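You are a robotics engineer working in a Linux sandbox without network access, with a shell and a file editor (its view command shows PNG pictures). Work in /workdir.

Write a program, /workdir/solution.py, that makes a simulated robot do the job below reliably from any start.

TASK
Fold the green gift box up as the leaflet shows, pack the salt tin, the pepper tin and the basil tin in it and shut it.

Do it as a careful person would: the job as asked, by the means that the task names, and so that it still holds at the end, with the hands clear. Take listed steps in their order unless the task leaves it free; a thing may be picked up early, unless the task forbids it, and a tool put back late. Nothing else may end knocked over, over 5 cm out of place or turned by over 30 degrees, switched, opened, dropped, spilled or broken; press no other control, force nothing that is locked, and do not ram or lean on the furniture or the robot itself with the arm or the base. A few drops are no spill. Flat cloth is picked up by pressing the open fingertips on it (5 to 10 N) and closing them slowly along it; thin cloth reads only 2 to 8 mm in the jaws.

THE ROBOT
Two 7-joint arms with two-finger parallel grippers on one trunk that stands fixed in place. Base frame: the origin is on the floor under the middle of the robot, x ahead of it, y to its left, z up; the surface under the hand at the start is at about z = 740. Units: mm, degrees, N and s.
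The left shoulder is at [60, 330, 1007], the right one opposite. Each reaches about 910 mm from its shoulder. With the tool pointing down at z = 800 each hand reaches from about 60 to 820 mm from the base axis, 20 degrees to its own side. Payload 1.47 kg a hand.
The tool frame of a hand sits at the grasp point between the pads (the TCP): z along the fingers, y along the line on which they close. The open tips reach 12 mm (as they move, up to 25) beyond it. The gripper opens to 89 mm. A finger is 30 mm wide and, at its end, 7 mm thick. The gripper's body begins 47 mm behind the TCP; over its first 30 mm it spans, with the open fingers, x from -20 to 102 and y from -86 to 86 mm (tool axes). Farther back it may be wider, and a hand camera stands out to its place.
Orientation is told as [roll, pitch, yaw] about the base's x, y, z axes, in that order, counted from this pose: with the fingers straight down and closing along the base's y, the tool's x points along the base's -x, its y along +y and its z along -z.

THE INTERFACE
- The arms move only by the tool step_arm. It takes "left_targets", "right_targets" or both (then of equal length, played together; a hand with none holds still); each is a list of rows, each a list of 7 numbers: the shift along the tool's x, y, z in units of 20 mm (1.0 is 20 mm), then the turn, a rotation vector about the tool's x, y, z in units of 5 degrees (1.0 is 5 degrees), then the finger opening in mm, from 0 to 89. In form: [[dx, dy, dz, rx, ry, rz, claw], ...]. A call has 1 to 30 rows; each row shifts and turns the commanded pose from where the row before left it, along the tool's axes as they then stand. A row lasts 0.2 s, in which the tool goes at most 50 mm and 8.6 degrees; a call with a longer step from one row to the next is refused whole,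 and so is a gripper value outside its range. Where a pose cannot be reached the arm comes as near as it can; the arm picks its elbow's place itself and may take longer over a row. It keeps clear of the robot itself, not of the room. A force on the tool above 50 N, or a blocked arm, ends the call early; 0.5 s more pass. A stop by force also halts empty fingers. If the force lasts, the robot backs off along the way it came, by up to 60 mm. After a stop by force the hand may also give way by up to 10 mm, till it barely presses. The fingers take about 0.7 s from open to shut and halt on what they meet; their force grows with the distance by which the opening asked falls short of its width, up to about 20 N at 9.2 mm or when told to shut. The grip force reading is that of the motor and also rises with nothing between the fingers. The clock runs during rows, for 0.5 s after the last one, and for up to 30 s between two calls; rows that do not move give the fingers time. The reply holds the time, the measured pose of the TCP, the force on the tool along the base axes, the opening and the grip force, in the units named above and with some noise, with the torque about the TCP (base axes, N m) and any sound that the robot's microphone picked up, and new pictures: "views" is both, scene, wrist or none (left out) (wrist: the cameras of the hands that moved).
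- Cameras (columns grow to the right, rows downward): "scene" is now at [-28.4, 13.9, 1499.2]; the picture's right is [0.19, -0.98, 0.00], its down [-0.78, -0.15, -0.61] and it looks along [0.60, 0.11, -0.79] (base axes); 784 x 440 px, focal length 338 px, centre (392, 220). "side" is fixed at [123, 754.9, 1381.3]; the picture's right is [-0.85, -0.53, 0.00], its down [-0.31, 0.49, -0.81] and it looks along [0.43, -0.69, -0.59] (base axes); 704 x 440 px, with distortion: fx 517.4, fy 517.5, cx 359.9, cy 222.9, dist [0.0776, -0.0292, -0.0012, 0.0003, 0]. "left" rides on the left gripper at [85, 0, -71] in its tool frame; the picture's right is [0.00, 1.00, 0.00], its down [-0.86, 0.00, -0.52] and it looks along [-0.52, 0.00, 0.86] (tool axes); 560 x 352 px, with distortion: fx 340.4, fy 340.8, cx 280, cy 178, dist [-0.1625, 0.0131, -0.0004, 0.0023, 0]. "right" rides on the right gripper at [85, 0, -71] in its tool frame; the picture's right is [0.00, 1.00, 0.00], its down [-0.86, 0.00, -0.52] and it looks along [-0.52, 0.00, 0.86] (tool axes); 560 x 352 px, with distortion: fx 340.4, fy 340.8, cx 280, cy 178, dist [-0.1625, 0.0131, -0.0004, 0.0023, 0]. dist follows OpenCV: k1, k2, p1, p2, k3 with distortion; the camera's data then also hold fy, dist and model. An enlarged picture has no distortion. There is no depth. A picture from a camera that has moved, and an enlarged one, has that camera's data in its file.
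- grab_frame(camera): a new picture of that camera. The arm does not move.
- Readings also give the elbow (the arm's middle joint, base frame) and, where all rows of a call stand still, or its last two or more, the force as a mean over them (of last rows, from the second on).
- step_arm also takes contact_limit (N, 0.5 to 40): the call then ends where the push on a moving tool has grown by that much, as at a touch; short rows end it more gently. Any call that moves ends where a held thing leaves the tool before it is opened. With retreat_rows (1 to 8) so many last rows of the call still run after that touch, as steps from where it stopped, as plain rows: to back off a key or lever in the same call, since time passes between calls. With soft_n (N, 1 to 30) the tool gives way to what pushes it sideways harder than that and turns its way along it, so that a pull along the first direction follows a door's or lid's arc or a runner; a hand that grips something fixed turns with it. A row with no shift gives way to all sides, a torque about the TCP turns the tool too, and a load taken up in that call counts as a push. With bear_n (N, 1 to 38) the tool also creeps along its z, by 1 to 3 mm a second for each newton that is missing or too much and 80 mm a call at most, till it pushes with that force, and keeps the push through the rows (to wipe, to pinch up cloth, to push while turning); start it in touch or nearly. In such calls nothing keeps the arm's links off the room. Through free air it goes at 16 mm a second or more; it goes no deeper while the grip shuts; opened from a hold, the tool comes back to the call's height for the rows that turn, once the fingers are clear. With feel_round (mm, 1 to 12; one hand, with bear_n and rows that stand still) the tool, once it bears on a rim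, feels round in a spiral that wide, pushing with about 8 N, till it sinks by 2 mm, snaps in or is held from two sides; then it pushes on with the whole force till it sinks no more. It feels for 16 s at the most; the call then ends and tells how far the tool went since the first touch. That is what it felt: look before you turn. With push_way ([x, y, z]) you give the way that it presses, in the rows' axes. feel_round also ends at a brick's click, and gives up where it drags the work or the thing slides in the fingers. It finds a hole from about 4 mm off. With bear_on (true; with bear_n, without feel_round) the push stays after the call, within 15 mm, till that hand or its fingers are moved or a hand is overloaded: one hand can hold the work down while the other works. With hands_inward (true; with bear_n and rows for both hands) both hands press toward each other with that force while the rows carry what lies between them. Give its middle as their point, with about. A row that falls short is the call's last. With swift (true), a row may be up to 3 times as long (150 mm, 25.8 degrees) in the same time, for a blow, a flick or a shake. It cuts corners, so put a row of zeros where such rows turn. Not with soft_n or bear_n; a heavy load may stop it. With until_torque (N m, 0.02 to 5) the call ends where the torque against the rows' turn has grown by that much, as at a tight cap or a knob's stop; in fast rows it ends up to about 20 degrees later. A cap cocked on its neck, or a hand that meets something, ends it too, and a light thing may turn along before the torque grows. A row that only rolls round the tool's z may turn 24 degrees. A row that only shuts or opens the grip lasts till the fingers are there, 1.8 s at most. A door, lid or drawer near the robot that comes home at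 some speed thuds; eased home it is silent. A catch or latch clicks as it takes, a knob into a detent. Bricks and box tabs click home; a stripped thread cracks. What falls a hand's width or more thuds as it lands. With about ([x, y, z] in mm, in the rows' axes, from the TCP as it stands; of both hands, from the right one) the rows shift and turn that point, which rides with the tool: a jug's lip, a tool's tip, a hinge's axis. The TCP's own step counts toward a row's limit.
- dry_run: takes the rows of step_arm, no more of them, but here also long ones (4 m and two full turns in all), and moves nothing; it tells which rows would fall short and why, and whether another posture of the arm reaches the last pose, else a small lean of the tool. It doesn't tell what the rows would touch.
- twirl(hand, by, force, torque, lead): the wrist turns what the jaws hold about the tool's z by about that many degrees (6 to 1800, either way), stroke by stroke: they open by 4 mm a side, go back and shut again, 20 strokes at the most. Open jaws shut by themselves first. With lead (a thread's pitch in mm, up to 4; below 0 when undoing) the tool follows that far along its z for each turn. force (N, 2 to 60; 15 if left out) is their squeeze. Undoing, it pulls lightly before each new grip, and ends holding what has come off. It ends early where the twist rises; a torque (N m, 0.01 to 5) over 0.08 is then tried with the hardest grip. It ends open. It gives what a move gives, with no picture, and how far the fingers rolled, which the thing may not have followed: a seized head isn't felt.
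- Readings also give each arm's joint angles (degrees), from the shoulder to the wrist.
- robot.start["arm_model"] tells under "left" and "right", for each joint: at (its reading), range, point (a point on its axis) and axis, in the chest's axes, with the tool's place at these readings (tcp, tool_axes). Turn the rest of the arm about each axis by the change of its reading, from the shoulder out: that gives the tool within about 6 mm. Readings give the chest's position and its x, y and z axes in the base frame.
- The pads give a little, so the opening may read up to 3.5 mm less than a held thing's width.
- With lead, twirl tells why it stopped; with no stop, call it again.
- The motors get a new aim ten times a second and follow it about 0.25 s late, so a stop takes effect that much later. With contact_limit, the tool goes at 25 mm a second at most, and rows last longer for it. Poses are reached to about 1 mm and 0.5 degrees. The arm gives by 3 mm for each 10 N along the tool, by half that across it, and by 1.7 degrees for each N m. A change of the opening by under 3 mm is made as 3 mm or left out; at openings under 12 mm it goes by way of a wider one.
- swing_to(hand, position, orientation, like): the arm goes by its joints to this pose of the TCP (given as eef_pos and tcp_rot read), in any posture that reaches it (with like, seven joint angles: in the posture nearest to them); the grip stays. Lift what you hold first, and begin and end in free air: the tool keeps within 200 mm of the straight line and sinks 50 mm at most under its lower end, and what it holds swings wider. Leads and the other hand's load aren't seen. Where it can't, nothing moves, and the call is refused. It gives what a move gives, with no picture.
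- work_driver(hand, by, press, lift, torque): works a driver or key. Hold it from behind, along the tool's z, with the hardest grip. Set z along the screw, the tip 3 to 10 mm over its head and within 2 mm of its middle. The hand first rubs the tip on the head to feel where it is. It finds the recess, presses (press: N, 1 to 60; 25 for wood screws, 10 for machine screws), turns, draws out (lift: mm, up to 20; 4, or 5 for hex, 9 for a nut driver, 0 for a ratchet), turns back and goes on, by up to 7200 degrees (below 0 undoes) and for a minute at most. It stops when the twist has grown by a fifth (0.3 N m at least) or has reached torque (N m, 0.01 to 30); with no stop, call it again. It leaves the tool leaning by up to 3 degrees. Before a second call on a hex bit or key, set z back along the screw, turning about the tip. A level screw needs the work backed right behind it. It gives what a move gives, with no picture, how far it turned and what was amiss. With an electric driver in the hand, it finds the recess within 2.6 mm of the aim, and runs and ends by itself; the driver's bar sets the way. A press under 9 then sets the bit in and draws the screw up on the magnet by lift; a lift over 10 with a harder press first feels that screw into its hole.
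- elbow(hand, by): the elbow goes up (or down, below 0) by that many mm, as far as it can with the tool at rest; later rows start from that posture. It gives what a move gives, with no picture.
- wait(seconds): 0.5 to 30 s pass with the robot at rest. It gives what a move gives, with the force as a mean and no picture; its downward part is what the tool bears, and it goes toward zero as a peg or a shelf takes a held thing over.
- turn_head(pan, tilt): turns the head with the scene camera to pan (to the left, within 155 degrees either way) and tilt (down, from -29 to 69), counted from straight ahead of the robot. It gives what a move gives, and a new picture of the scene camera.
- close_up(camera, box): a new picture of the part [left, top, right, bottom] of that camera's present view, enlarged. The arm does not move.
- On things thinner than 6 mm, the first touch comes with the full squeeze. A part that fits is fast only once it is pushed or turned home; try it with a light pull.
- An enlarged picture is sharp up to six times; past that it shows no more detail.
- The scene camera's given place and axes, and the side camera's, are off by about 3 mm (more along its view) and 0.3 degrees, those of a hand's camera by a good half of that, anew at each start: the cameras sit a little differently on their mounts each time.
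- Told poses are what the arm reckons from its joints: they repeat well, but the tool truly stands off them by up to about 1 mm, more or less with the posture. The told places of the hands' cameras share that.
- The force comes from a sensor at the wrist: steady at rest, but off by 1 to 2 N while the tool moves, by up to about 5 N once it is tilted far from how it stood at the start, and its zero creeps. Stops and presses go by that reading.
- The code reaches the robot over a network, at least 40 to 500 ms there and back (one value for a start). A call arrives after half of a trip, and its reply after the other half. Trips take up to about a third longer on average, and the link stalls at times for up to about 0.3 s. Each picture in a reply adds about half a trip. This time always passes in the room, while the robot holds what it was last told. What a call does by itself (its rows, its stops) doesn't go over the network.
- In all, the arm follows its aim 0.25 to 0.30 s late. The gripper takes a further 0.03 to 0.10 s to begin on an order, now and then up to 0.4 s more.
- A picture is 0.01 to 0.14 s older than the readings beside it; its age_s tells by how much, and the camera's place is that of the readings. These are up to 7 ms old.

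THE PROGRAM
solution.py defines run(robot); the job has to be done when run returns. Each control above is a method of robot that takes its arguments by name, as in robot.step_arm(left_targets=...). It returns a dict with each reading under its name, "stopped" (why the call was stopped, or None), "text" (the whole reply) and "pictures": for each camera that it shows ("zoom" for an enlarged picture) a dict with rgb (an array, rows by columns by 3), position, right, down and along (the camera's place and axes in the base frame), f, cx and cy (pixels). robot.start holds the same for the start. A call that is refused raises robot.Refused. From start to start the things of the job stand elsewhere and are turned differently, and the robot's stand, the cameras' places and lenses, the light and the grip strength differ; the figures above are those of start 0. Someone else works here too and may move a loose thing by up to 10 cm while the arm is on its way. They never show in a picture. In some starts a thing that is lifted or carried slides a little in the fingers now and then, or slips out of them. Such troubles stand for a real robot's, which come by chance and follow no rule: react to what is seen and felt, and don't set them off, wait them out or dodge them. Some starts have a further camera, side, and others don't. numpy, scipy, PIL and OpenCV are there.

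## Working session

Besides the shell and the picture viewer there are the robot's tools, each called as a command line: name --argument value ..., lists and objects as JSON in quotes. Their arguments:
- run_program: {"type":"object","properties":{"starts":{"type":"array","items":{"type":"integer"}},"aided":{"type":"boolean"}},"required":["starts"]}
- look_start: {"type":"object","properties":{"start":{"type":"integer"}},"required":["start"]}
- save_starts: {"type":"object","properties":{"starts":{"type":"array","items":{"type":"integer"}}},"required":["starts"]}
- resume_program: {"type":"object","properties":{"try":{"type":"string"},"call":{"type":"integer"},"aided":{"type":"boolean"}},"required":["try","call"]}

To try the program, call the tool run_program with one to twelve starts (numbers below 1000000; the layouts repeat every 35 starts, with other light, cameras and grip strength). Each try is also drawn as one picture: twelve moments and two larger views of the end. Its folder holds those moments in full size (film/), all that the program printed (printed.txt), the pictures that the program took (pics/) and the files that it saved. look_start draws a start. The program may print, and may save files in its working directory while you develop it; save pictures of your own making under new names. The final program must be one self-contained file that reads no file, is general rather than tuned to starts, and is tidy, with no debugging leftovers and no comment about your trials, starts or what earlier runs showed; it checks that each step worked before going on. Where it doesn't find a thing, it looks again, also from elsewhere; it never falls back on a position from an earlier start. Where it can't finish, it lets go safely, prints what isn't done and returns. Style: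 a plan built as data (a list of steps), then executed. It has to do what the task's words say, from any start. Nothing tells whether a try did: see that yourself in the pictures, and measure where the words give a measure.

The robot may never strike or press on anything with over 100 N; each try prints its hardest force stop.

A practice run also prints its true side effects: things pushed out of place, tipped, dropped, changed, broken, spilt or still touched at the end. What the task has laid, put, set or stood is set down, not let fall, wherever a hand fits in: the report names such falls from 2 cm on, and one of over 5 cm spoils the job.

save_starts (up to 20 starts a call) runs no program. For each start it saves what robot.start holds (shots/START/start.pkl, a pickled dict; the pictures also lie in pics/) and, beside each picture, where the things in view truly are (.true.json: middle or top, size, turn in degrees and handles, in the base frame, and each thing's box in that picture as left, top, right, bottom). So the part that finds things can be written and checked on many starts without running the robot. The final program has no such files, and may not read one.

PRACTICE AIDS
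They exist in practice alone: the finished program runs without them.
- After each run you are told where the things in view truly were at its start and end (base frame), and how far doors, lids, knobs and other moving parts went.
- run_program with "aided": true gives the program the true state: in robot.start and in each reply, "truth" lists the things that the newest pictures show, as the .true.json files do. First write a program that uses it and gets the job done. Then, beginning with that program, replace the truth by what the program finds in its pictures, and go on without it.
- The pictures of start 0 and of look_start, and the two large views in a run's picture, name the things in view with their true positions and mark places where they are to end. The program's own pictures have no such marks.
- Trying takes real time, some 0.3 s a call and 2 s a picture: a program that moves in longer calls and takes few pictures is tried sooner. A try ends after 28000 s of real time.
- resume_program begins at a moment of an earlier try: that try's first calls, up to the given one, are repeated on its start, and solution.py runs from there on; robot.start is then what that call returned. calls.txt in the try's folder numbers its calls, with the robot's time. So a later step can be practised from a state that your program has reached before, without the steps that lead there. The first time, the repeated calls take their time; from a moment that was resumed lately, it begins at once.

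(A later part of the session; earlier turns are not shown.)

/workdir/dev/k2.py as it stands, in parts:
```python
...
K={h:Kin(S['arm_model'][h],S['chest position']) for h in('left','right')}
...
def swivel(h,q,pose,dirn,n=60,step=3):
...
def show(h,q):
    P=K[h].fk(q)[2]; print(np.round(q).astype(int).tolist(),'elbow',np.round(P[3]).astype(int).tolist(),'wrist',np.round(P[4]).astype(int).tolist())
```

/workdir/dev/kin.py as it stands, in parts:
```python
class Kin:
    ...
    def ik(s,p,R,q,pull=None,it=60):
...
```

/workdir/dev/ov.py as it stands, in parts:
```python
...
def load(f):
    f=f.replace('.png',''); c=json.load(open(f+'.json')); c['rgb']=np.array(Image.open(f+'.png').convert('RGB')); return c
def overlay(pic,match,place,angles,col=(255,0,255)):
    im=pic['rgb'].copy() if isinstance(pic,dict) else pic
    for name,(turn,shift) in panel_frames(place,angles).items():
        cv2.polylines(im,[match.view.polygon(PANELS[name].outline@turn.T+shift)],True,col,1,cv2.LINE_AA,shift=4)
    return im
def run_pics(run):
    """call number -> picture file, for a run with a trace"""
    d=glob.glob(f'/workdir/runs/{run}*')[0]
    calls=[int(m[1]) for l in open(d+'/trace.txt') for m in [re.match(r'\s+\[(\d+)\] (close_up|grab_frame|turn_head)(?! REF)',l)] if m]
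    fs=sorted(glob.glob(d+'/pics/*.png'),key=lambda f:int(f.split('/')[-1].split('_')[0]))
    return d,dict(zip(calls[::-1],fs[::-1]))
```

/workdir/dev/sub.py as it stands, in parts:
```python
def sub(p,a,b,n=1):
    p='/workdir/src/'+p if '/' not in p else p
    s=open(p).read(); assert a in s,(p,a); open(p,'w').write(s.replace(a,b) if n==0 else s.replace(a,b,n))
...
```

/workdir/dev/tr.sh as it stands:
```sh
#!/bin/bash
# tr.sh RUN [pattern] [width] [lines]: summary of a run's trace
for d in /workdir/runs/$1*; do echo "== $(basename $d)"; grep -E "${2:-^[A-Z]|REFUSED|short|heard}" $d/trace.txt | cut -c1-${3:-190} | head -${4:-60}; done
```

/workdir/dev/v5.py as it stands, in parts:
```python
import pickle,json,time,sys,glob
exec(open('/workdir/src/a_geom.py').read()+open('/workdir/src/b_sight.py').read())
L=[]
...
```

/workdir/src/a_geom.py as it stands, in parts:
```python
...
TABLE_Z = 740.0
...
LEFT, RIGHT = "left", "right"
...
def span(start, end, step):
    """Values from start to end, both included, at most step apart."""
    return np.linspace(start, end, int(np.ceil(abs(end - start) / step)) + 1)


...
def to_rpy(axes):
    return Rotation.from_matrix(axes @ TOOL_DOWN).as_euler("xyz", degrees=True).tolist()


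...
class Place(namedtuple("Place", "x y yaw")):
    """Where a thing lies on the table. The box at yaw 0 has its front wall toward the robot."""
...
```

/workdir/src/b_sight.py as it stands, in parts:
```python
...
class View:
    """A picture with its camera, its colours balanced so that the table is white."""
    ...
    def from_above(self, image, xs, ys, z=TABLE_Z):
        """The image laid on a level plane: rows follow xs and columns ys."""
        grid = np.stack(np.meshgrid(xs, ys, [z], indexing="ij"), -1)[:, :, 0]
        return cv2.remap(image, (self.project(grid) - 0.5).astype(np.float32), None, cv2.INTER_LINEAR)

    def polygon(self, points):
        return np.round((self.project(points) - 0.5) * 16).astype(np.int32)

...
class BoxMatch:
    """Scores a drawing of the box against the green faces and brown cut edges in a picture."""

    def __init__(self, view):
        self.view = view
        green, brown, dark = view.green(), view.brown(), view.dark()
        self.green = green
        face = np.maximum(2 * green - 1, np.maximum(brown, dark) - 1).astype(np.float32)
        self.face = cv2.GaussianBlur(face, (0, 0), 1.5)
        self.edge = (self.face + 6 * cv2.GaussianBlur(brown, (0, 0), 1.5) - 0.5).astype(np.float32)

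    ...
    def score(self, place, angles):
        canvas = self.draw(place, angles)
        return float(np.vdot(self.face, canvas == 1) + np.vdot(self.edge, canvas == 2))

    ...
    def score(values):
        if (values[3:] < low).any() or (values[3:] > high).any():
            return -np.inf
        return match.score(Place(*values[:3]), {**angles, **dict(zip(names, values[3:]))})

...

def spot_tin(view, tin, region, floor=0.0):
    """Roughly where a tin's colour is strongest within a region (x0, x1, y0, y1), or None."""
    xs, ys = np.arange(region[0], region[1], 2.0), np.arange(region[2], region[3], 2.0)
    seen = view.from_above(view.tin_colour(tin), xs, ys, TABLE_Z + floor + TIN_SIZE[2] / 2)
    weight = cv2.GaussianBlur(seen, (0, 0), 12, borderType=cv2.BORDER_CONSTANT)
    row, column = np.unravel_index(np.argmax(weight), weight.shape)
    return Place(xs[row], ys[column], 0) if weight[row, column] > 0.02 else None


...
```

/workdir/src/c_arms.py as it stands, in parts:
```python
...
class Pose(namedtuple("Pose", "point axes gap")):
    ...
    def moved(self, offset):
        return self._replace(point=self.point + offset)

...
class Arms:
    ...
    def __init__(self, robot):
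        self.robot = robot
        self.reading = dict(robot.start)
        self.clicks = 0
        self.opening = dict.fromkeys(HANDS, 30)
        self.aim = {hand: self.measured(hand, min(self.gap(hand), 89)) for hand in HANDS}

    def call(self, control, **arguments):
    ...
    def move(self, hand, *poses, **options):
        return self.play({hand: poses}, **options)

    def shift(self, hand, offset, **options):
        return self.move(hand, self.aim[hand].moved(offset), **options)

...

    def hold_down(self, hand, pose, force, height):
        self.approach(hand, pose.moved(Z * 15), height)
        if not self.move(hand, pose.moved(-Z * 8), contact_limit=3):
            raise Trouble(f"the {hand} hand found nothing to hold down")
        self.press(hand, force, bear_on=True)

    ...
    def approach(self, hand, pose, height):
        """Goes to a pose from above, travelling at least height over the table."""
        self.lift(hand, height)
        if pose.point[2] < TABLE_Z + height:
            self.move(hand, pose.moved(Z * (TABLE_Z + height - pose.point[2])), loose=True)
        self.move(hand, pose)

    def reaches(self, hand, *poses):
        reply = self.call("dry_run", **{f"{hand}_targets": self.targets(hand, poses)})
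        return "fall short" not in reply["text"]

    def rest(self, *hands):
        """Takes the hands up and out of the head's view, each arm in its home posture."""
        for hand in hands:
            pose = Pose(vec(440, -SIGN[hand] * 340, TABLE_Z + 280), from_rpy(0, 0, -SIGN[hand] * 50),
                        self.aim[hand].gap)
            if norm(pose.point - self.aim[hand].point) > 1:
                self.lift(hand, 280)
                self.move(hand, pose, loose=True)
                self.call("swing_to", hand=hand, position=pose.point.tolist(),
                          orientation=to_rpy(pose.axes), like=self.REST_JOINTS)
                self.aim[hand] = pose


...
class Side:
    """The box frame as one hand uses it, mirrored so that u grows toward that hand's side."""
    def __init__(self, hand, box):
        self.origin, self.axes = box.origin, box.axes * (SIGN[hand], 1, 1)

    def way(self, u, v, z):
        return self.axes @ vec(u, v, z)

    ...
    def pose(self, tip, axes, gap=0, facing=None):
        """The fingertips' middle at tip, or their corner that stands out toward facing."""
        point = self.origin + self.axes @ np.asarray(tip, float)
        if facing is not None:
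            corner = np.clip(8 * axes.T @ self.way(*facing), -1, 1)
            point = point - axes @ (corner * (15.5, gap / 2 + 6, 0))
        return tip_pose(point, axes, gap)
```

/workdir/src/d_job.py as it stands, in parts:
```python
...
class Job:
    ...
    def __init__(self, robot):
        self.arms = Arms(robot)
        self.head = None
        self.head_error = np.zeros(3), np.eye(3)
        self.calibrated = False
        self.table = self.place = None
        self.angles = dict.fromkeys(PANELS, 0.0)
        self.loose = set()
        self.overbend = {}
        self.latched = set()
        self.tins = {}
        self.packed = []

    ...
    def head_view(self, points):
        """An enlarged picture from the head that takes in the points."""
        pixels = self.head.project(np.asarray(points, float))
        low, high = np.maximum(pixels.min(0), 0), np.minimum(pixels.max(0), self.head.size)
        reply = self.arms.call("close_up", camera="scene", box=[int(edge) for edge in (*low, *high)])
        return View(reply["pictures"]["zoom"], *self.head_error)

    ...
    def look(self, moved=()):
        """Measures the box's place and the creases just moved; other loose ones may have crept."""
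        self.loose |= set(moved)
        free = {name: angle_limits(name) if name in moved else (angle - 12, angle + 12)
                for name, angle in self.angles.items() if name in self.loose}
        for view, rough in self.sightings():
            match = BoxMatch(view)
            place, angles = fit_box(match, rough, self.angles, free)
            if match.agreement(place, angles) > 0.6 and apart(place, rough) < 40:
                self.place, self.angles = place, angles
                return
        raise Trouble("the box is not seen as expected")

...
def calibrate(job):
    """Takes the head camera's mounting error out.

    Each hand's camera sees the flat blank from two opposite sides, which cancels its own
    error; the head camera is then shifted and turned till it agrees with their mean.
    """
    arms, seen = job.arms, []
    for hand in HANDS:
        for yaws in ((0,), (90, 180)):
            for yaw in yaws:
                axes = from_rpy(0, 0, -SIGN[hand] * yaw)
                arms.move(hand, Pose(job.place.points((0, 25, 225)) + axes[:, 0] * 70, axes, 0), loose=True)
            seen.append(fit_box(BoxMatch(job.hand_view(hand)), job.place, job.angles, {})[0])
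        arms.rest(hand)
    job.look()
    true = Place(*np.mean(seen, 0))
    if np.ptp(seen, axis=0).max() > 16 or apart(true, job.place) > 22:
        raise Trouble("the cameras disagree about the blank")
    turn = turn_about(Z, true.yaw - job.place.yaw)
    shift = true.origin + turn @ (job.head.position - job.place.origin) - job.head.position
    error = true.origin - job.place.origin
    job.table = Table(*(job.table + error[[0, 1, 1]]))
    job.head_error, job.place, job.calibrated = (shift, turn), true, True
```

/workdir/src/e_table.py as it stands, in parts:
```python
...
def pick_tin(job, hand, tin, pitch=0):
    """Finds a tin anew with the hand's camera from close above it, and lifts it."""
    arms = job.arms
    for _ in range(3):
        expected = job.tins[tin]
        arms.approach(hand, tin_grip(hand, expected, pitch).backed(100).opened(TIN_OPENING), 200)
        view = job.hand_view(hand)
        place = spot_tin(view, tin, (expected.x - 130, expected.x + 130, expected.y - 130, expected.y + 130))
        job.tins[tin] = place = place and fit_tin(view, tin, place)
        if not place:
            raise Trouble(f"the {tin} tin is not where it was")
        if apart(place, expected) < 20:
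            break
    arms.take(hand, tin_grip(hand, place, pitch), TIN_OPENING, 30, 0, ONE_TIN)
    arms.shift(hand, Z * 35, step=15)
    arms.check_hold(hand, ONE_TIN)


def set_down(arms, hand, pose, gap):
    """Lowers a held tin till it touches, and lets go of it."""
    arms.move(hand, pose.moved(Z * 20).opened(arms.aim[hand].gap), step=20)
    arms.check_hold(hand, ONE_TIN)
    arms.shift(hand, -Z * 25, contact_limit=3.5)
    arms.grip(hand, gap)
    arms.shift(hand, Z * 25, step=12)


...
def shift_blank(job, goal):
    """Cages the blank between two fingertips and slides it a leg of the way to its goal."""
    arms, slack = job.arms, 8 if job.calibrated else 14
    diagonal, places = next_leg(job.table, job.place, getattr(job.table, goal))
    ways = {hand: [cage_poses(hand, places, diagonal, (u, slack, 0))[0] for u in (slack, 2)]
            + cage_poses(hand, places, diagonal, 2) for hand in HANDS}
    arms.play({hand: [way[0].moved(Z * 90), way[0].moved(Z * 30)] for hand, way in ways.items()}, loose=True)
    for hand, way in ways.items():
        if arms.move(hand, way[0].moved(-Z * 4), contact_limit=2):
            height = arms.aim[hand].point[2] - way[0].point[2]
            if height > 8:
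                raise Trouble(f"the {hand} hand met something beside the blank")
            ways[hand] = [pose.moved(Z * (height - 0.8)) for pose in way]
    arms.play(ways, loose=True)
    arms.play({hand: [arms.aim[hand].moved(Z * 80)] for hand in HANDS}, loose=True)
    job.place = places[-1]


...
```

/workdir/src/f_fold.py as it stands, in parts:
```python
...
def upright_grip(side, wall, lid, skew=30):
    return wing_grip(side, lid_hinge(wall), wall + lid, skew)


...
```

```bash
cd /workdir; ls runs/075_start42 | head -30; cat runs/075_start42/printed.txt | tail -20; sed -n 98,104p runs/075_start42/calls.txt | cut -c1-600; grep -n "force on the tool passed" runs/07*/trace.txt | cut -c1-260
```

```text
calls.txt
film
film.png
looks.pkl
pics
printed.txt
solution.py
states.pkl
trace.txt
Trouble in 'fold the back wall up': stopped in row 4 (right hand): the force on the tool passed its limit at 50 N (the readings are from after the stop); the commanded pose is now the measured one
Trouble in 'fold the back wall up': the right hand met something on its way
Trouble in 'fold the back wall up': stopped in row 4 (right hand): the force on the tool passed its limit at 50 N (the readings are from after the stop); the commanded pose is now the measured one
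Trouble in 'fold the back wall up': the right hand met something on its way
Not done: 6 fold the back wall up
98 181.8 s step_arm
99 182.8 s step_arm
100 184.7 s step_arm
101 185.9 s step_arm
102 187.6 s step_arm
103 189.2 s step_arm
104 191.1 s step_arm
runs/075_start17/trace.txt:86:  [70] t=132.6 shift_blank L p=[373, 212, 764] F=[-2, 2, 5] g=0.0 q=[-64, 10, 80, 156, -24, 24, -77] stopped in row 1 (left hand): the force on the tool passed i |  @446,51,-1
runs/075_start3/trace.txt:89:  [73] t=119.8 shift_blank L p=[422, 136, 764] F=[0, 0, 0] g=0.0 q=[-30, 22, 54, 140, -35, 32, -62] stopped in row 1 (left hand): the force on the tool passed i |  @494,-23,-1
runs/075_start42/trace.txt:120:  [101] t=185.9 fold_back/bend R p=[496, -110, 858] F=[0, 1, 2] g=2.8 q=[-46, 21, 56, 138, 85, 41, -174] stopped in row 4 (right hand): the force on the tool passed  | fr=87 ba=104 LID=12 lfe=-13 rfe=-13 @484,-2,0
runs/075_start42/trace.txt:175:  [154] t=285.1 fold_back/bend R p=[492, -110, 857] F=[0, 1, 2] g=2.8 q=[-53, 24, 63, 138, 82, 37, -174] stopped in row 4 (right hand): the force on the tool passed  | fr=86 ba=108 LID=8 lfe=-13 rfe=-13 @485,-3,0
```

```bash
cd /workdir; cat > /tmp/a1.py <<'EOF'
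exec(open('/workdir/dev/k2.py').read())
side=Side(RIGHT,Place(490,-3,0))
def P(w): return upright_grip(side,w,np.interp(w,(104,140),(8,4)))
for w in (104,120,142):
    print('wall',w)
    q0=np.array([-41,18,50,136,83,44,-167.])
    if w>104: q0=np.array([-74,94,69,160,10,-25,-170.]) if w>130 else np.array([-60,60,70,145,40,10,-160.])
    q,e=K[RIGHT].ik(P(w).point,P(w).axes,q0); print(e)
    for d in (1,-1):
        o=swivel(RIGHT,q,P(w),d,n=80)
        for x in o[::6]: show(RIGHT,x)
        print()
print(K[RIGHT].rng)
EOF
python3 /tmp/a1.py
```

```text
wall 104
0.0001471783273437685
[-39, 18, 48, 136, 83, 45, -167] elbow [180, -377, 1275] wrist [418, -289, 1033]
[-27, 15, 35, 136, 85, 49, -168] elbow [177, -356, 1279] wrist [418, -289, 1033]
[-15, 13, 23, 136, 87, 53, -168] elbow [175, -340, 1281] wrist [419, -289, 1033]
[-3, 12, 10, 136, 89, 55, -168] elbow [174, -327, 1282] wrist [419, -289, 1033]
[9, 12, -3, 136, 90, 58, -168] elbow [172, -314, 1282] wrist [419, -289, 1033]
[22, 13, -16, 136, 91, 60, -168] elbow [171, -301, 1282] wrist [419, -289, 1033]
[34, 14, -28, 136, 93, 63, -168] elbow [169, -287, 1280] wrist [419, -289, 1033]
[46, 16, -41, 136, 94, 66, -168] elbow [167, -269, 1278] wrist [418, -289, 1033]
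[57, 20, -53, 136, 97, 71, -167] elbow [165, -245, 1272] wrist [418, -289, 1033]
[67, 26, -65, 136, 100, 78, -167] elbow [162, -211, 1260] wrist [417, -289, 1032]
[74, 35, -74, 136, 105, 87, -165] elbow [158, -169, 1237] wrist [415, -289, 1031]
[78, 46, -80, 137, 111, 97, -162] elbow [155, -126, 1202] wrist [412, -290, 1029]
[81, 58, -84, 138, 117, 107, -158] elbow [152, -90, 1157] wrist [408, -291, 1025]
[82, 70, -87, 139, 125, 116, -153] elbow [150, -64, 1105] wrist [404, -292, 1021]

[-43, 19, 52, 136, 82, 44, -167] elbow [181, -386, 1273] wrist [418, -289, 1032]
[-53, 25, 63, 136, 78, 38, -166] elbow [185, -417, 1263] wrist [416, -289, 1031]
[-60, 33, 72, 137, 71, 30, -163] elbow [190, -456, 1243] wrist [413, -290, 1029]
[-65, 42, 78, 138, 61, 22, -157] elbow [194, -493, 1217] wrist [407, -291, 1024]
[-67, 49, 80, 140, 48, 16, -149] elbow [196, -520, 1191] wrist [400, -293, 1017]
[-69, 55, 81, 142, 35, 12, -139] elbow [196, -540, 1168] wrist [393, -297, 1007]
[-70, 59, 80, 143, 21, 10, -129] elbow [196, -553, 1149] wrist [387, -302, 995]
[-71, 63, 79, 143, 7, 9, -118] elbow [195, -564, 1132] wrist [384, -308, 983]
[-72, 66, 78, 143, -7, 9, -108] elbow [194, -573, 1115] wrist [383, -315, 970]
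[-73, 70, 76, 143, -21, 10, -97] elbow [192, -581, 1096] wrist [384, -321, 958]
[-73, 74, 75, 142, -34, 12, -87] elbow [190, -589, 1074] wrist [388, -328, 947]
[-74, 80, 75, 140, -48, 16, -77] elbow [187, -596, 1046] wrist [394, -335, 938]
[-76, 87, 76, 138, -60, 22, -68] elbow [180, -602, 1009] wrist [401, -340, 930]
[-78, 97, 78, 137, -71, 30, -62] elbow [171, -602, 961] wrist [406, -344, 926]

wall 120
0.002119608486270047
[-73, 68, 84, 150, 46, -4, -168] elbow [188, -578, 1110] wrist [349, -289, 992]
[-73, 68, 85, 149, 50, -3, -172] elbow [189, -576, 1113] wrist [353, -288, 996]
[-73, 68, 85, 149, 50, -3, -172] elbow [189, -576, 1113] wrist [353, -288, 996]
[-73, 68, 85, 149, 50, -3, -172] elbow [189, -576, 1113] wrist [353, -288, 996]
[-73, 68, 85, 149, 50, -3, -172] elbow [189, -576, 1113] wrist [353, -288, 996]
[-73, 68, 85, 149, 50, -3, -172] elbow [189, -576, 1113] wrist [353, -288, 996]
[-73, 68, 85, 149, 50, -3, -172] elbow [189, -576, 1113] wrist [353, -288, 996]
[-73, 68, 85, 149, 50, -3, -172] elbow [189, -576, 1113] wrist [353, -288, 996]
[-73, 68, 85, 149, 50, -3, -172] elbow [189, -576, 1113] wrist [353, -288, 996]
[-73, 68, 85, 149, 50, -3, -172] elbow [189, -576, 1113] wrist [353, -288, 996]
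[-73, 68, 85, 149, 50, -3, -172] elbow [189, -576, 1113] wrist [353, -288, 996]
[-73, 68, 85, 149, 50, -3, -172] elbow [189, -576, 1113] wrist [353, -288, 996]
[-73, 68, 85, 149, 50, -3, -172] elbow [189, -576, 1113] wrist [353, -288, 996]
[-73, 68, 85, 149, 50, -3, -172] elbow [189, -576, 1113] wrist [353, -288, 996]

[-74, 69, 84, 151, 41, -4, -164] elbow [187, -580, 1107] wrist [346, -289, 989]
[-74, 70, 81, 152, 27, -5, -153] elbow [185, -583, 1101] wrist [337, -292, 977]
[-75, 70, 79, 153, 13, -5, -142] elbow [183, -586, 1097] wrist [331, -296, 964]
[-75, 71, 76, 154, -1, -5, -131] elbow [182, -587, 1092] wrist [328, -301, 951]
[-75, 71, 73, 153, -14, -5, -120] elbow [182, -589, 1088] wrist [327, -307, 937]
[-75, 72, 70, 152, -28, -5, -109] elbow [182, -591, 1082] wrist [329, -314, 924]
[-75, 73, 68, 151, -42, -4, -98] elbow [182, -593, 1075] wrist [334, -321, 912]
[-75, 75, 66, 149, -55, -3, -86] elbow [181, -595, 1064] wrist [341, -328, 901]
[-76, 78, 66, 146, -69, 1, -76] elbow [177, -601, 1045] wrist [350, -335, 893]
[-79, 86, 67, 144, -80, 8, -68] elbow [165, -608, 1008] wrist [358, -340, 888]
[-83, 97, 69, 144, -88, 19, -65] elbow [144, -610, 955] wrist [360, -342, 887]
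[-87, 108, 71, 144, -93, 30, -66] elbow [122, -600, 898] wrist [360, -342, 887]
[-90, 115, 71, 144, -96, 37, -66] elbow [110, -588, 868] wrist [359, -341, 887]
[-90, 115, 71, 144, -96, 37, -66] elbow [110, -588, 868] wrist [359, -341, 887]

wall 142
0.018584118410768322
[-80, 89, 67, 161, 3, -19, -170] elbow [160, -610, 994] wrist [275, -289, 912]
[-79, 86, 63, 161, -11, -19, -159] elbow [164, -609, 1003] wrist [270, -291, 898]
[-77, 84, 59, 160, -24, -20, -147] elbow [171, -606, 1012] wrist [267, -294, 884]
[-75, 81, 56, 158, -36, -21, -136] elbow [179, -602, 1022] wrist [268, -299, 869]
[-72, 78, 53, 156, -48, -23, -124] elbow [192, -595, 1036] wrist [271, -305, 855]
[-67, 74, 49, 154, -59, -28, -112] elbow [209, -583, 1055] wrist [277, -312, 842]
[-60, 68, 45, 152, -66, -35, -101] elbow [233, -560, 1082] wrist [284, -319, 832]
[-51, 61, 39, 150, -69, -44, -93] elbow [259, -525, 1112] wrist [291, -324, 826]
[-41, 56, 32, 148, -69, -53, -87] elbow [280, -484, 1136] wrist [297, -328, 822]
[-30, 51, 23, 147, -68, -61, -82] elbow [295, -440, 1153] wrist [302, -332, 819]
[-18, 49, 13, 146, -66, -69, -77] elbow [305, -396, 1163] wrist [307, -335, 817]
[-6, 47, 3, 145, -64, -77, -73] elbow [310, -352, 1166] wrist [312, -337, 816]
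[6, 48, -7, 144, -62, -84, -68] elbow [312, -310, 1164] wrist [317, -340, 814]
[18, 50, -17, 143, -59, -91, -63] elbow [310, -267, 1156] wrist [323, -343, 814]

[-80, 89, 67, 161, 5, -19, -172] elbow [159, -610, 992] wrist [276, -288, 914]
[-80, 89, 67, 161, 5, -19, -172] elbow [159, -610, 992] wrist [276, -288, 914]
[-80, 89, 67, 161, 5, -19, -172] elbow [159, -610, 992] wrist [276, -288, 914]
[-80, 89, 67, 161, 5, -19, -172] elbow [159, -610, 992] wrist [276, -288, 914]
[-80, 89, 67, 161, 5, -19, -172] elbow [159, -610, 992] wrist [276, -288, 914]
[-80, 89, 67, 161, 5, -19, -172] elbow [159, -610, 992] wrist [276, -288, 914]
[-80, 89, 67, 161, 5, -19, -172] elbow [159, -610, 992] wrist [276, -288, 914]
[-80, 89, 67, 161, 5, -19, -172] elbow [159, -610, 992] wrist [276, -288, 914]
[-80, 89, 67, 161, 5, -19, -172] elbow [159, -610, 992] wrist [276, -288, 914]
[-80, 89, 67, 161, 5, -19, -172] elbow [159, -610, 992] wrist [276, -288, 914]
[-80, 89, 67, 161, 5, -19, -172] elbow [159, -610, 992] wrist [276, -288, 914]
[-80, 89, 67, 161, 5, -19, -172] elbow [159, -610, 992] wrist [276, -288, 914]
[-80, 89, 67, 161, 5, -19, -172] elbow [159, -610, 992] wrist [276, -288, 914]
[-80, 89, 67, 161, 5, -19, -172] elbow [159, -610, 992] wrist [276, -288, 914]

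[[-175.  175.]
 [-116.  118.]
 [-175.  175.]
 [  -3.  181.]
 [-175.  175.]
 [ -95.  178.]
 [-175.  175.]]
```

```bash
cd /workdir; dev/tr.sh 075_start17 "^LOOK|^STEP" 230 70; cat dev/ov.py; cat dev/sub.py
```

```text
== 075_start17
STEP 0 find the blank and the tins (call 0) table=None
LOOK [8] [497.1, 139.8, -16.3] err=[2.1, 5.8, -0.3]  0.3s
STEP 1 move tins out of the way (call 12) table=[291.0, 494.0, -292.0]
LOOK [31] [497.1, 139.5, -16.3] err=[2.1, 5.5, -0.3]  0.1s
STEP 2 turn the blank square (call 35) table=[291.0, 494.0, -292.0]
LOOK [47] [447.2, 57.0, -1.6] err=[1.1, 6.0, -0.6]  0.2s
STEP 3 check the head camera against the hands' (call 47) table=[291.0, 494.0, -292.0]
LOOK [68] [446.9, 57.0, -1.6] err=[0.9, 6.0, -0.6]  0.2s
STEP 4 pull the blank to the edge (call 68) table=[288.5, 487.7, -298.3]
LOOK [79] [444.6, 50.7, -1.3] err=[-1.4, -0.3, -0.3]  0.2s
LOOK [91] [373.8, 46.2, -2.0] err=[-1.1, -0.8, 0.0]  0.3s
STEP 5 fold the front wall up (call 91) table=[288.5, 487.7, -298.3]
LOOK [109] [375.2, 45.6, -1.1] err=[-0.8, -1.4, -0.1] fr=89/89? 0.5s
STEP 6 fold the back wall up (call 109) table=[288.5, 487.7, -298.3]
LOOK [141] [436.6, 45.2, 0.2] err=[-1.4, -0.8, 0.2] fr=89/89? ba=85/81? LID=2/8 0.8s
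STEP 7 fold the left ears in (call 141) table=[288.5, 487.7, -298.3]
LOOK [171] [489.8, 48.2, 0.0] err=[-0.2, -0.8, 0.0] fr=89/90? ba=76/73? LID=4/7 lfe=88/86 lbe=90/89 0.8s
STEP 8 fold the right ears in (call 171) table=[288.5, 487.7, -298.3]
LOOK [201] [490.2, 46.7, 0.0] err=[-0.8, -1.3, 0.0] fr=89/90? ba=78/72? LID=-8/7 lfe=88/86 lbe=90/89 rfe=87/86? rbe=90/89? 0.9s
STEP 9 fold the right side up (call 201) table=[288.5, 487.7, -298.3]
LOOK [228] [490.0, 47.3, 0.1] err=[-1.0, -0.7, 0.1] fr=89/90? ba=81/73? LID=-19/7 lfe=88/86 lbe=90/89 rfe=89/86? rbe=90/86? ro=50/50? rt=50/32 ri=45/63 1.0s
STEP 10 fold the left side up and latch it (call 228) table=[288.5, 487.7, -298.3]
LOOK [263] [481.5, 43.1, 2.8] err=[-1.5, -0.9, -0.2] LID=0/2 rfe=85/86? rbe=78/86? ro=49/49? rt=51/32 ri=45/62 0.7s
STEP 11 open the lid wide (call 263) table=[288.5, 487.7, -298.3]
LOOK [287] [480.6, 41.0, 2.8] err=[-1.4, -1.0, -0.2] LID=-15/-15 rfe=85/86? rbe=78/86? ro=49/49? rt=52/32 ri=44/62 0.6s
STEP 12 latch the right side (call 287) table=[288.5, 487.7, -298.3]
LOOK [315] [481.8, 39.1, 3.0] err=[-1.2, -0.9, 0.1] LID=-15/-15 0.3s
STEP 13 fold the lid's right wing (call 315) table=[288.5, 487.7, -298.3]
LOOK [334] [479.6, 38.5, 3.4] err=[-1.5, -1.5, 0.3] LID=-14/-15 rw=90/89 0.5s
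STEP 14 fold the lid's left wing (call 334) table=[288.5, 487.7, -298.3]
LOOK [353] [477.4, 38.5, 2.9] err=[-1.6, -0.5, -0.1] LID=-26/-15 lw=90/90 rw=89/89 0.6s
STEP 15 fold the tuck flap (call 353) table=[288.5, 487.7, -298.3]
LOOK [373] [475.9, 41.9, 2.1] err=[-2.1, -1.1, -0.8] LID=-27/-15 tu=-10/0 lw=89/90 rw=89/89 1.0s [-336.3, -131.6, 41] [205.8, 144.4, 36] [268.5, -131.2, -3]
LOOK [403] [475.9, 48.4, 2.1] err=[-1.1, -1.6, 0.2] LID=-33/-15 tu=-10/0 lw=89/90 rw=89/89 0.8s [-327.0, -136.7, 42] [210.3, 148.8, 37] [277.8, -125.8, -2]
LOOK [433] [476.8, 53.3, 1.8] err=[-1.2, -0.7, -0.2] LID=-31/-15 tu=-10/0 lw=89/90 rw=89/89 0.8s [-323.0, -137.8, 42] [214.3, 147.6, 37] [281.7, -126.9, -2]
LOOK [463] [476.2, 57.3, 2.6] err=[-1.8, -1.7, -0.4] LID=-13/-15 tu=-1/0 lw=90/90 rw=90/89 1.1s [-320.4, -132.4, 41] [221.8, 143.6, 36] [284.5, -132.1, -3]
import glob,json,pickle,time,sys
exec("".join(open(f).read() for f in sorted(glob.glob('/workdir/src/*.py'))))
from PIL import Image
def load(f):
    f=f.replace('.png',''); c=json.load(open(f+'.json')); c['rgb']=np.array(Image.open(f+'.png').convert('RGB')); return c
def overlay(pic,match,place,angles,col=(255,0,255)):
    im=pic['rgb'].copy() if isinstance(pic,dict) else pic
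    for name,(turn,shift) in panel_frames(place,angles).items():
        cv2.polylines(im,[match.view.polygon(PANELS[name].outline@turn.T+shift)],True,col,1,cv2.LINE_AA,shift=4)
    return im
def run_pics(run):
    """call number -> picture file, for a run with a trace"""
    d=glob.glob(f'/workdir/runs/{run}*')[0]
    calls=[int(m[1]) for l in open(d+'/trace.txt') for m in [re.match(r'\s+\[(\d+)\] (close_up|grab_frame|turn_head)(?! REF)',l)] if m]
    fs=sorted(glob.glob(d+'/pics/*.png'),key=lambda f:int(f.split('/')[-1].split('_')[0]))
    return d,dict(zip(calls[::-1],fs[::-1]))
def sub(p,a,b,n=1):
    p='/workdir/src/'+p if '/' not in p else p
    s=open(p).read(); assert a in s,(p,a); open(p,'w').write(s.replace(a,b) if n==0 else s.replace(a,b,n))
def between(p,a,b,new):
    p='/workdir/src/'+p; s=open(p).read(); i=s.index(a); j=s.index(b,i) if b else len(s); open(p,'w').write(s[:i]+new+s[j:])
```

```bash
cd /workdir; cat > /tmp/a2.py <<'EOF'
exec(open('/workdir/dev/ov.py').read())
d,pics=run_pics('075_start17')
L={l['call']:l for l in pickle.load(open(d+'/looks.pkl','rb'))}
out=[]
for c in (201,228,353,403):
    l=L[c]; pic=load(pics[c]); m=BoxMatch(View(pic,*l['err']))
    im=overlay(pic,m,Place(*l['place']),l['angles'])
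    im=overlay(im,m,Place(*l['place']),{**l['angles'],**l['ta']},(255,255,0))
    out.append(cv2.resize(im,(700,int(700*im.shape[0]/im.shape[1]))))
    print(c,im.shape, m.score(Place(*l['place']),l['angles']), m.score(Place(*l['place']),{**l['angles'],**l['ta']}))
h=max(o.shape[0] for o in out); out=[np.pad(o,((0,h-o.shape[0]),(0,0),(0,0))) for o in out]
Image.fromarray(np.vstack([np.hstack(out[:2]),np.hstack(out[2:])])).save('/tmp/o.png')
EOF
python3 /tmp/a2.py
```

```text
201 (440, 784, 3) 87753.953125 87264.7109375
228 (440, 784, 3) 76475.0234375 75707.3203125
353 (440, 784, 3) 57277.5234375 57014.98828125
403 (440, 784, 3) 54065.453125 53892.96484375
```

View /tmp/o.png

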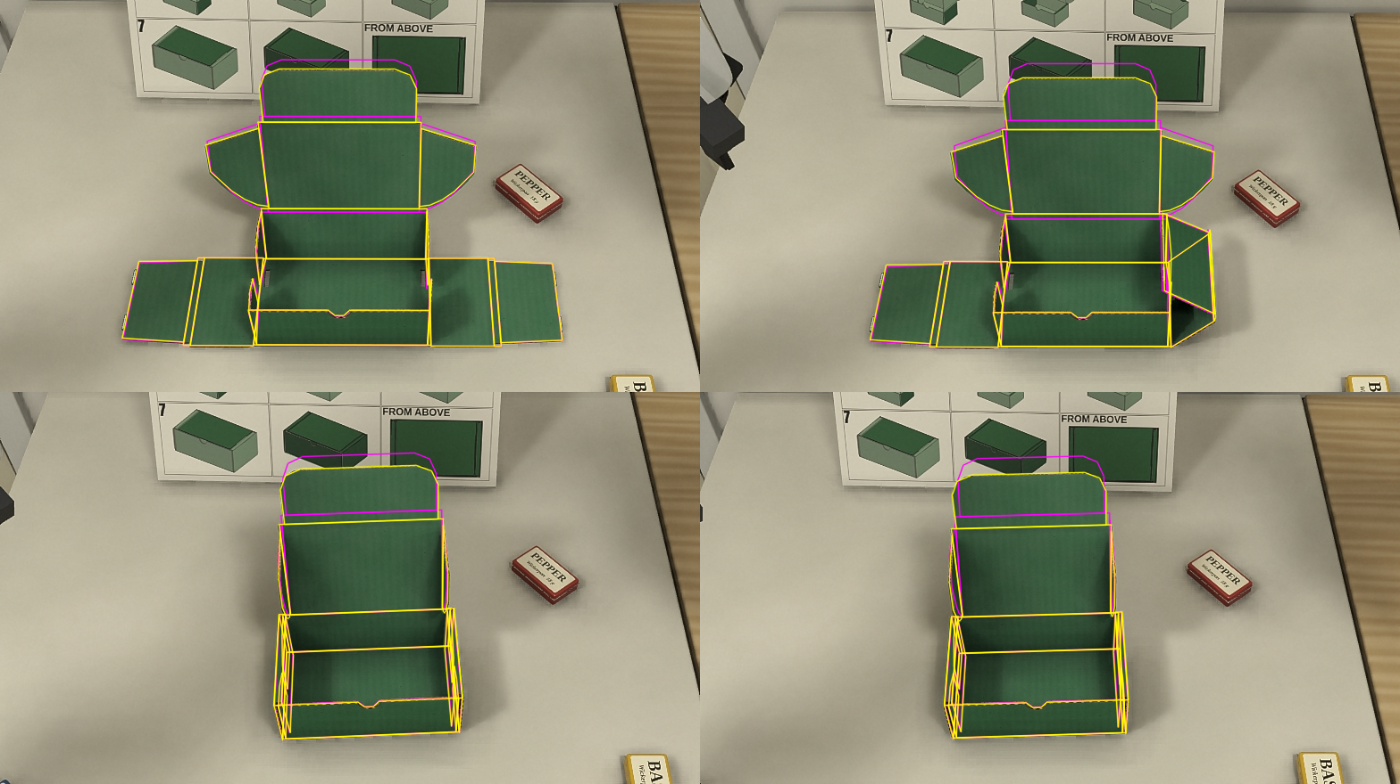

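```bash
cd /workdir; cp -r src /tmp/src_075; cat > /tmp/ed.py <<'EOF'
exec(open('/workdir/dev/sub.py').read())
# leaflet mask
sub('b_sight.py','''    def __init__(self, view):
        self.view = view
        green, brown, dark = view.green(), view.brown(), view.dark()
        self.green = green
        face = np.maximum(2 * green - 1, np.maximum(brown, dark) - 1).astype(np.float32)
''','''    def __init__(self, view, ignored=()):
        self.view = view
        green, brown, dark = view.green(), view.brown(), view.dark()
        self.green = green
        face = np.maximum(2 * green - 1, np.maximum(brown, dark) - 1).astype(np.float32)
        for outline in ignored:
            cv2.fillPoly(face, [view.polygon(outline)], 0, shift=4)
''')
sub('b_sight.py','''def spot_tin(view''','''def find_drawings(view, table):
    """The outlines of the leaflet's green drawings, where the head sees them on the table's plane."""
    xs, ys = table.front + np.arange(450, 900, 2.0), np.arange(-450, 450, 2.0)
    green = cv2.dilate(np.uint8(view.from_above(view.green(), xs, ys) > 0.3), np.ones((3, 3)))
    contours, _ = cv2.findContours(green, cv2.RETR_EXTERNAL, cv2.CHAIN_APPROX_SIMPLE)
    return [np.array([(xs[row], ys[column], TABLE_Z) for column, row in contour[:, 0]]) for contour in contours]


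def spot_tin(view''')
sub('d_job.py','''        self.calibrated = False
''','''        self.calibrated = False
        self.drawings = []
''')
sub('d_job.py','''            match = BoxMatch(view)
''','''            match = BoxMatch(view, self.drawings)
''')
sub('d_job.py','''    job.head_error, job.place, job.calibrated = (shift, turn), true, True
''','''    job.head_error, job.place, job.calibrated = (shift, turn), true, True
    behind = [(job.table.front + x, y, TABLE_Z) for x in (450, 900) for y in (-450, 450)]
    job.drawings = find_drawings(job.head_view(behind), job.table)
''')
# gentle touches
sub('c_arms.py','''    def hold_down(self, hand, pose, force, height):
        self.approach(hand, pose.moved(Z * 15), height)
        if not self.move(hand, pose.moved(-Z * 8), contact_limit=3):
''','''    def touch_down(self, hand, pose, limit):
        """Lowers the hand to a little below a pose, slowly at the end; tells whether it touched."""
        return self.move(hand, *[pose.moved(Z * height) for height in span(8, -7, 1.7)], contact_limit=limit)

    def hold_down(self, hand, pose, force, height):
        self.approach(hand, pose.moved(Z * 15), height)
        if not self.touch_down(hand, pose, 3):
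''')
sub('e_table.py','''    arms.shift(hand, -Z * 25, contact_limit=3.5)
''','''    arms.touch_down(hand, arms.aim[hand].moved(-Z * 20), 3.5)
''')
sub('e_table.py','''        if arms.move(hand, way[0].moved(-Z * 4), contact_limit=2):
''','''        if arms.touch_down(hand, way[0], 2):
''')
# rest
sub('c_arms.py','''                self.call("swing_to", hand=hand, position=pose.point.tolist(),
                          orientation=to_rpy(pose.axes), like=self.REST_JOINTS)
                self.aim[hand] = pose
''','''                for _ in range(3):
                    with contextlib.suppress(Trouble):
                        self.call("swing_to", hand=hand, position=pose.point.tolist(),
                                  orientation=to_rpy(pose.axes), like=self.REST_JOINTS)
                        self.aim[hand] = pose
                        break
''')
sub('c_arms.py','''    def reaches(self''','''    def set_elbow(self, hand, height):
        rise = TABLE_Z + height - self.reading[f"{hand}_elbow"][2]
        if abs(rise) > 20:
            self.call("elbow", hand=hand, by=float(rise))

    def reaches(self''')
EOF
python3 /tmp/ed.py; grep -n "over(18" -B3 -A6 src/g_lid.py; grep -h "gather_tins" runs/075_start{13,36}/trace.txt | sed -E 's/ q=\[[^]]*\]//g' | cut -c1-130;  grep -h -E "set_down|hold_down|shift_blank" runs/075_start13/trace.txt | sed -E 's/ q=\[[^]]*\]//g' | cut -c1-150
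```

```text
66-        return side.pose((0, 5, height), side.lean(0, 0, -PITCH), gap)
67-
68-    arms.move(hand, over(35, 44), over(35, 78), over(35, 78))
69:    if arms.move(hand, over(18, 78), contact_limit=3):
70-        arms.press(hand, 6, 78)
71-        offset = arms.aim[hand].point - over(0, 78).point
72-        arms.move(hand, *[over(0, gap).moved(offset) for gap in span(78, 54, 3.5)], bear_n=6)
73-    arms.shift(hand, Z * 25, step=12)
74-
75-
  [440] t=882.8 pack_tin/gather_tins R p=[487, 24, 791] F=[0, 0, 0] g=78.1  | fr=90 ba=91 lfe=90 lbe=90 lo=89.6 lt=88.0 li=91.4 rb
  [441] t=884.4 pack_tin/gather_tins R p=[487, 24, 780] F=[0, -1, 1] g=78.1 stopped in row 1 (right hand): the force on the tool c
  [442] t=885.5 gather_tins/press R p=[487, 25, 780] F=[-1, 0, 6] g=78.8  | fr=90 ba=91 lfe=90 lbe=90 lo=89.6 lt=88.0 li=91.4 rbe=
  [443] t=887.8 pack_tin/gather_tins R p=[487, 25, 786] F=[0, 0, 6] g=54.4  | fr=90 ba=91 lfe=90 lbe=90 lo=89.6 lt=88.0 li=91.4 rb
  [444] t=889.2 pack_tin/gather_tins R p=[486, 24, 807] F=[0, 0, -1] g=54.0  | fr=90 ba=91 LID=-16 lfe=90 lo=89.6 lt=88.0 li=91.4 
  [420] t=979.2 pack_tin/gather_tins R p=[484, 50, 790] F=[0, 0, 0] g=78.1  | fr=90 ba=91 lfe=90 lbe=90 lo=89.6 lt=92.9 li=86.5 rf
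  [421] t=981.0 pack_tin/gather_tins R p=[484, 50, 780] F=[0, 0, 1] g=78.1 stopped in row 1 (right hand): the force on the tool ch
  [422] t=982.3 gather_tins/press R p=[484, 51, 779] F=[-2, -2, 7] g=79.0  | fr=90 ba=91 lfe=90 lbe=90 lo=89.6 lt=92.9 li=86.5 rfe
  [423] t=985.1 pack_tin/gather_tins R p=[484, 51, 785] F=[1, 0, 6] g=54.9  | fr=90 ba=91 lfe=90 lbe=90 lo=89.6 lt=92.9 li=86.5 rb
  [424] t=986.6 pack_tin/gather_tins R p=[483, 50, 806] F=[0, 0, 0] g=54.2  | fr=90 ba=91 LID=-19 lfe=90 lo=89.6 lt=92.9 li=86.5 r
  [24] t=34.1 park_tin/set_down R p=[545, -282, 787] F=[0, 0, 0] g=40.0  |  @541,-7,4
  [25] t=36.0 park_tin/set_down R p=[545, -282, 766] F=[0, 0, 0] g=40.0 stopped in row 1 (right hand): the force on the tool changed |  @541,-7,4
  [26] t=37.5 set_down/grip R p=[545, -282, 766] F=[0, 0, 0] g=60.1  |  @541,-7,4
  [27] t=38.9 park_tin/set_down R p=[545, -282, 791] F=[0, 0, 0] g=60.1  |  @541,-7,4
  [37] t=49.5 shift_blank L p=[617, 160, 795] F=[0, 0, 0] g=0.0 R p=[473, -180, 794] F=[0, 0, 0] g=0.0  |  @541,-7,4
  [38] t=51.9 shift_blank L p=[617, 160, 764] F=[0, 0, 1] g=0.0 stopped in row 1 (left hand): the force on the tool changed  |  @541,-7,4
  [39] t=54.2 shift_blank R p=[474, -180, 764] F=[0, 0, 0] g=0.0 stopped in row 1 (right hand): the force on the tool changed |  @541,-7,4
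  [40] t=56.7 shift_blank L p=[561, 176, 764] F=[2, 0, 3] g=0.0 R p=[421, -134, 764] F=[2, -2, 3] g=0.0  |  @499,22,3
  [41] t=58.0 shift_blank L p=[560, 176, 844] F=[0, 0, 0] g=0.0 R p=[420, -133, 843] F=[0, 0, 0] g=0.0  |  @498,22,3
  [70] t=113.9 shift_blank L p=[566, 184, 795] F=[0, 0, 0] g=0.0 R p=[430, -141, 795] F=[0, 0, 0] g=0.0  |  @498,22,3
  [71] t=116.2 shift_blank L p=[566, 184, 764] F=[0, 0, 0] g=0.0 stopped in row 1 (left hand): the force on the tool changed  |  @498,22,3
  [72] t=118.5 shift_blank R p=[430, -142, 764] F=[0, 0, 0] g=0.0 stopped in row 1 (right hand): the force on the tool changed |  @498,22,3
  [73] t=121.4 shift_blank L p=[488, 177, 764] F=[2, 1, 3] g=0.0 R p=[350, -132, 765] F=[2, -1, 4] g=0.0  |  @426,23,2
  [74] t=122.7 shift_blank L p=[488, 177, 844] F=[0, 0, 0] g=0.0 R p=[349, -131, 844] F=[0, 1, 0] g=0.0  |  @424,23,2
  [82] t=134.9 hold_down/approach L p=[453, 32, 860] F=[0, 0, 0] g=0.0  |  @424,23,2
  [83] t=136.3 hold_down/approach L p=[452, 32, 786] F=[0, 0, 0] g=0.0  |  @424,23,2
  [84] t=138.0 fold_front/hold_down L p=[453, 32, 770] F=[0, 0, 1] g=0.0 stopped in row 1 (left hand): the force on the tool changed  |  @424,23,2
  [85] t=139.1 hold_down/press L p=[452, 32, 769] F=[-5, 6, 20] g=0.0  |  @424,23,2
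  [344] t=737.5 hold_down/approach L p=[462, 116, 901] F=[0, 0, 0] g=0.0  | fr=89 ba=91 LID=-15 lfe=90 lbe=90 lo=89.6 lt=87.9 li=91.4 lw=91 rw=89 @485
  [345] t=738.7 hold_down/approach L p=[461, 115, 848] F=[0, 0, 0] g=0.0  | fr=89 ba=91 LID=-15 lfe=90 lbe=90 lo=89.6 lt=87.9 li=91.4 lw=91 rw=89 @485
  [346] t=740.5 fold_tuck/hold_down L p=[462, 115, 832] F=[0, 0, 1] g=0.0 stopped in row 1 (left hand): the force on the tool changed  | fr=90 ba=91 L
  [347] t=741.6 hold_down/press L p=[462, 114, 830] F=[-4, 2, 14] g=0.0  | fr=90 ba=91 LID=-15 lfe=90 lbe=90 lo=90.4 lt=87.9 li=91.4 lw=91 rt=92.9 @48
  [381] t=800.6 pack_tin/set_down L p=[483, 48, 794] F=[0, 0, -1] g=40.0  | fr=90 ba=91 LID=-16 lfe=90 lbe=90 lo=89.6 lt=88.0 li=91.4 lw=91 rt=92.8 ri
  [382] t=802.5 pack_tin/set_down L p=[484, 49, 772] F=[0, 0, 0] g=40.0 stopped in row 1 (left hand): the force on the tool changed  | fr=90 ba=91 LID
  [383] t=804.0 set_down/grip L p=[484, 49, 772] F=[0, 0, 0] g=43.9  | fr=90 ba=91 LID=-16 lfe=90 lbe=90 lo=89.6 lt=88.0 li=91.4 lw=91 rfe=90 ri=86.5 
  [384] t=805.4 pack_tin/set_down L p=[483, 49, 798] F=[0, 0, 0] g=43.9  | fr=90 ba=91 LID=-16 lfe=90 lbe=90 lo=89.6 lt=88.0 li=91.4 lw=91 rt=92.8 ri=
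  [409] t=839.4 pack_tin/set_down R p=[482, -1, 793] F=[0, 0, -1] g=40.0  | fr=90 ba=91 LID=-16 lt=88.0 li=91.4 rfe=90 rbe=90 ro=89.6 rt=92.8 ri=86.5 
  [410] t=841.3 pack_tin/set_down R p=[483, -1, 773] F=[0, 0, 0] g=40.0 stopped in row 1 (right hand): the force on the tool changed | fr=90 ba=91 LID
  [411] t=842.8 set_down/grip R p=[483, -1, 773] F=[0, 0, 0] g=43.9  | fr=90 ba=91 LID=-16 lfe=90 lo=89.6 li=91.4 rfe=90 rbe=90 ro=89.6 rt=92.8 ri=86.
  [412] t=844.2 pack_tin/set_down R p=[483, -2, 798] F=[0, 0, -1] g=43.9  | fr=90 ba=91 LID=-16 lt=88.0 li=91.4 rfe=90 rbe=90 ro=89.6 rt=92.8 ri=86.6 
  [436] t=877.0 pack_tin/set_down R p=[483, 24, 793] F=[0, 0, -1] g=40.0  | fr=90 ba=91 lfe=90 lbe=90 lo=89.6 lt=88.0 li=91.4 rfe=90 ro=89.6 rt=92.8 r
  [437] t=878.8 pack_tin/set_down R p=[483, 24, 777] F=[0, 0, 1] g=40.0 stopped in row 1 (right hand): the force on the tool changed | fr=90 ba=91 lfe
  [438] t=880.1 set_down/grip R p=[483, 24, 777] F=[0, 0, 0] g=43.9  | fr=90 ba=91 lfe=90 lbe=90 lo=89.6 lt=88.0 li=91.4 rfe=90 ro=89.6 rt=92.8 ri=86.
  [439] t=881.5 pack_tin/set_down R p=[483, 24, 802] F=[0, 0, -1] g=43.9  | fr=90 ba=91 LID=-16 lfe=90 lo=89.6 lt=88.0 li=91.4 rfe=90 ro=89.6 rt=92.8 
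```

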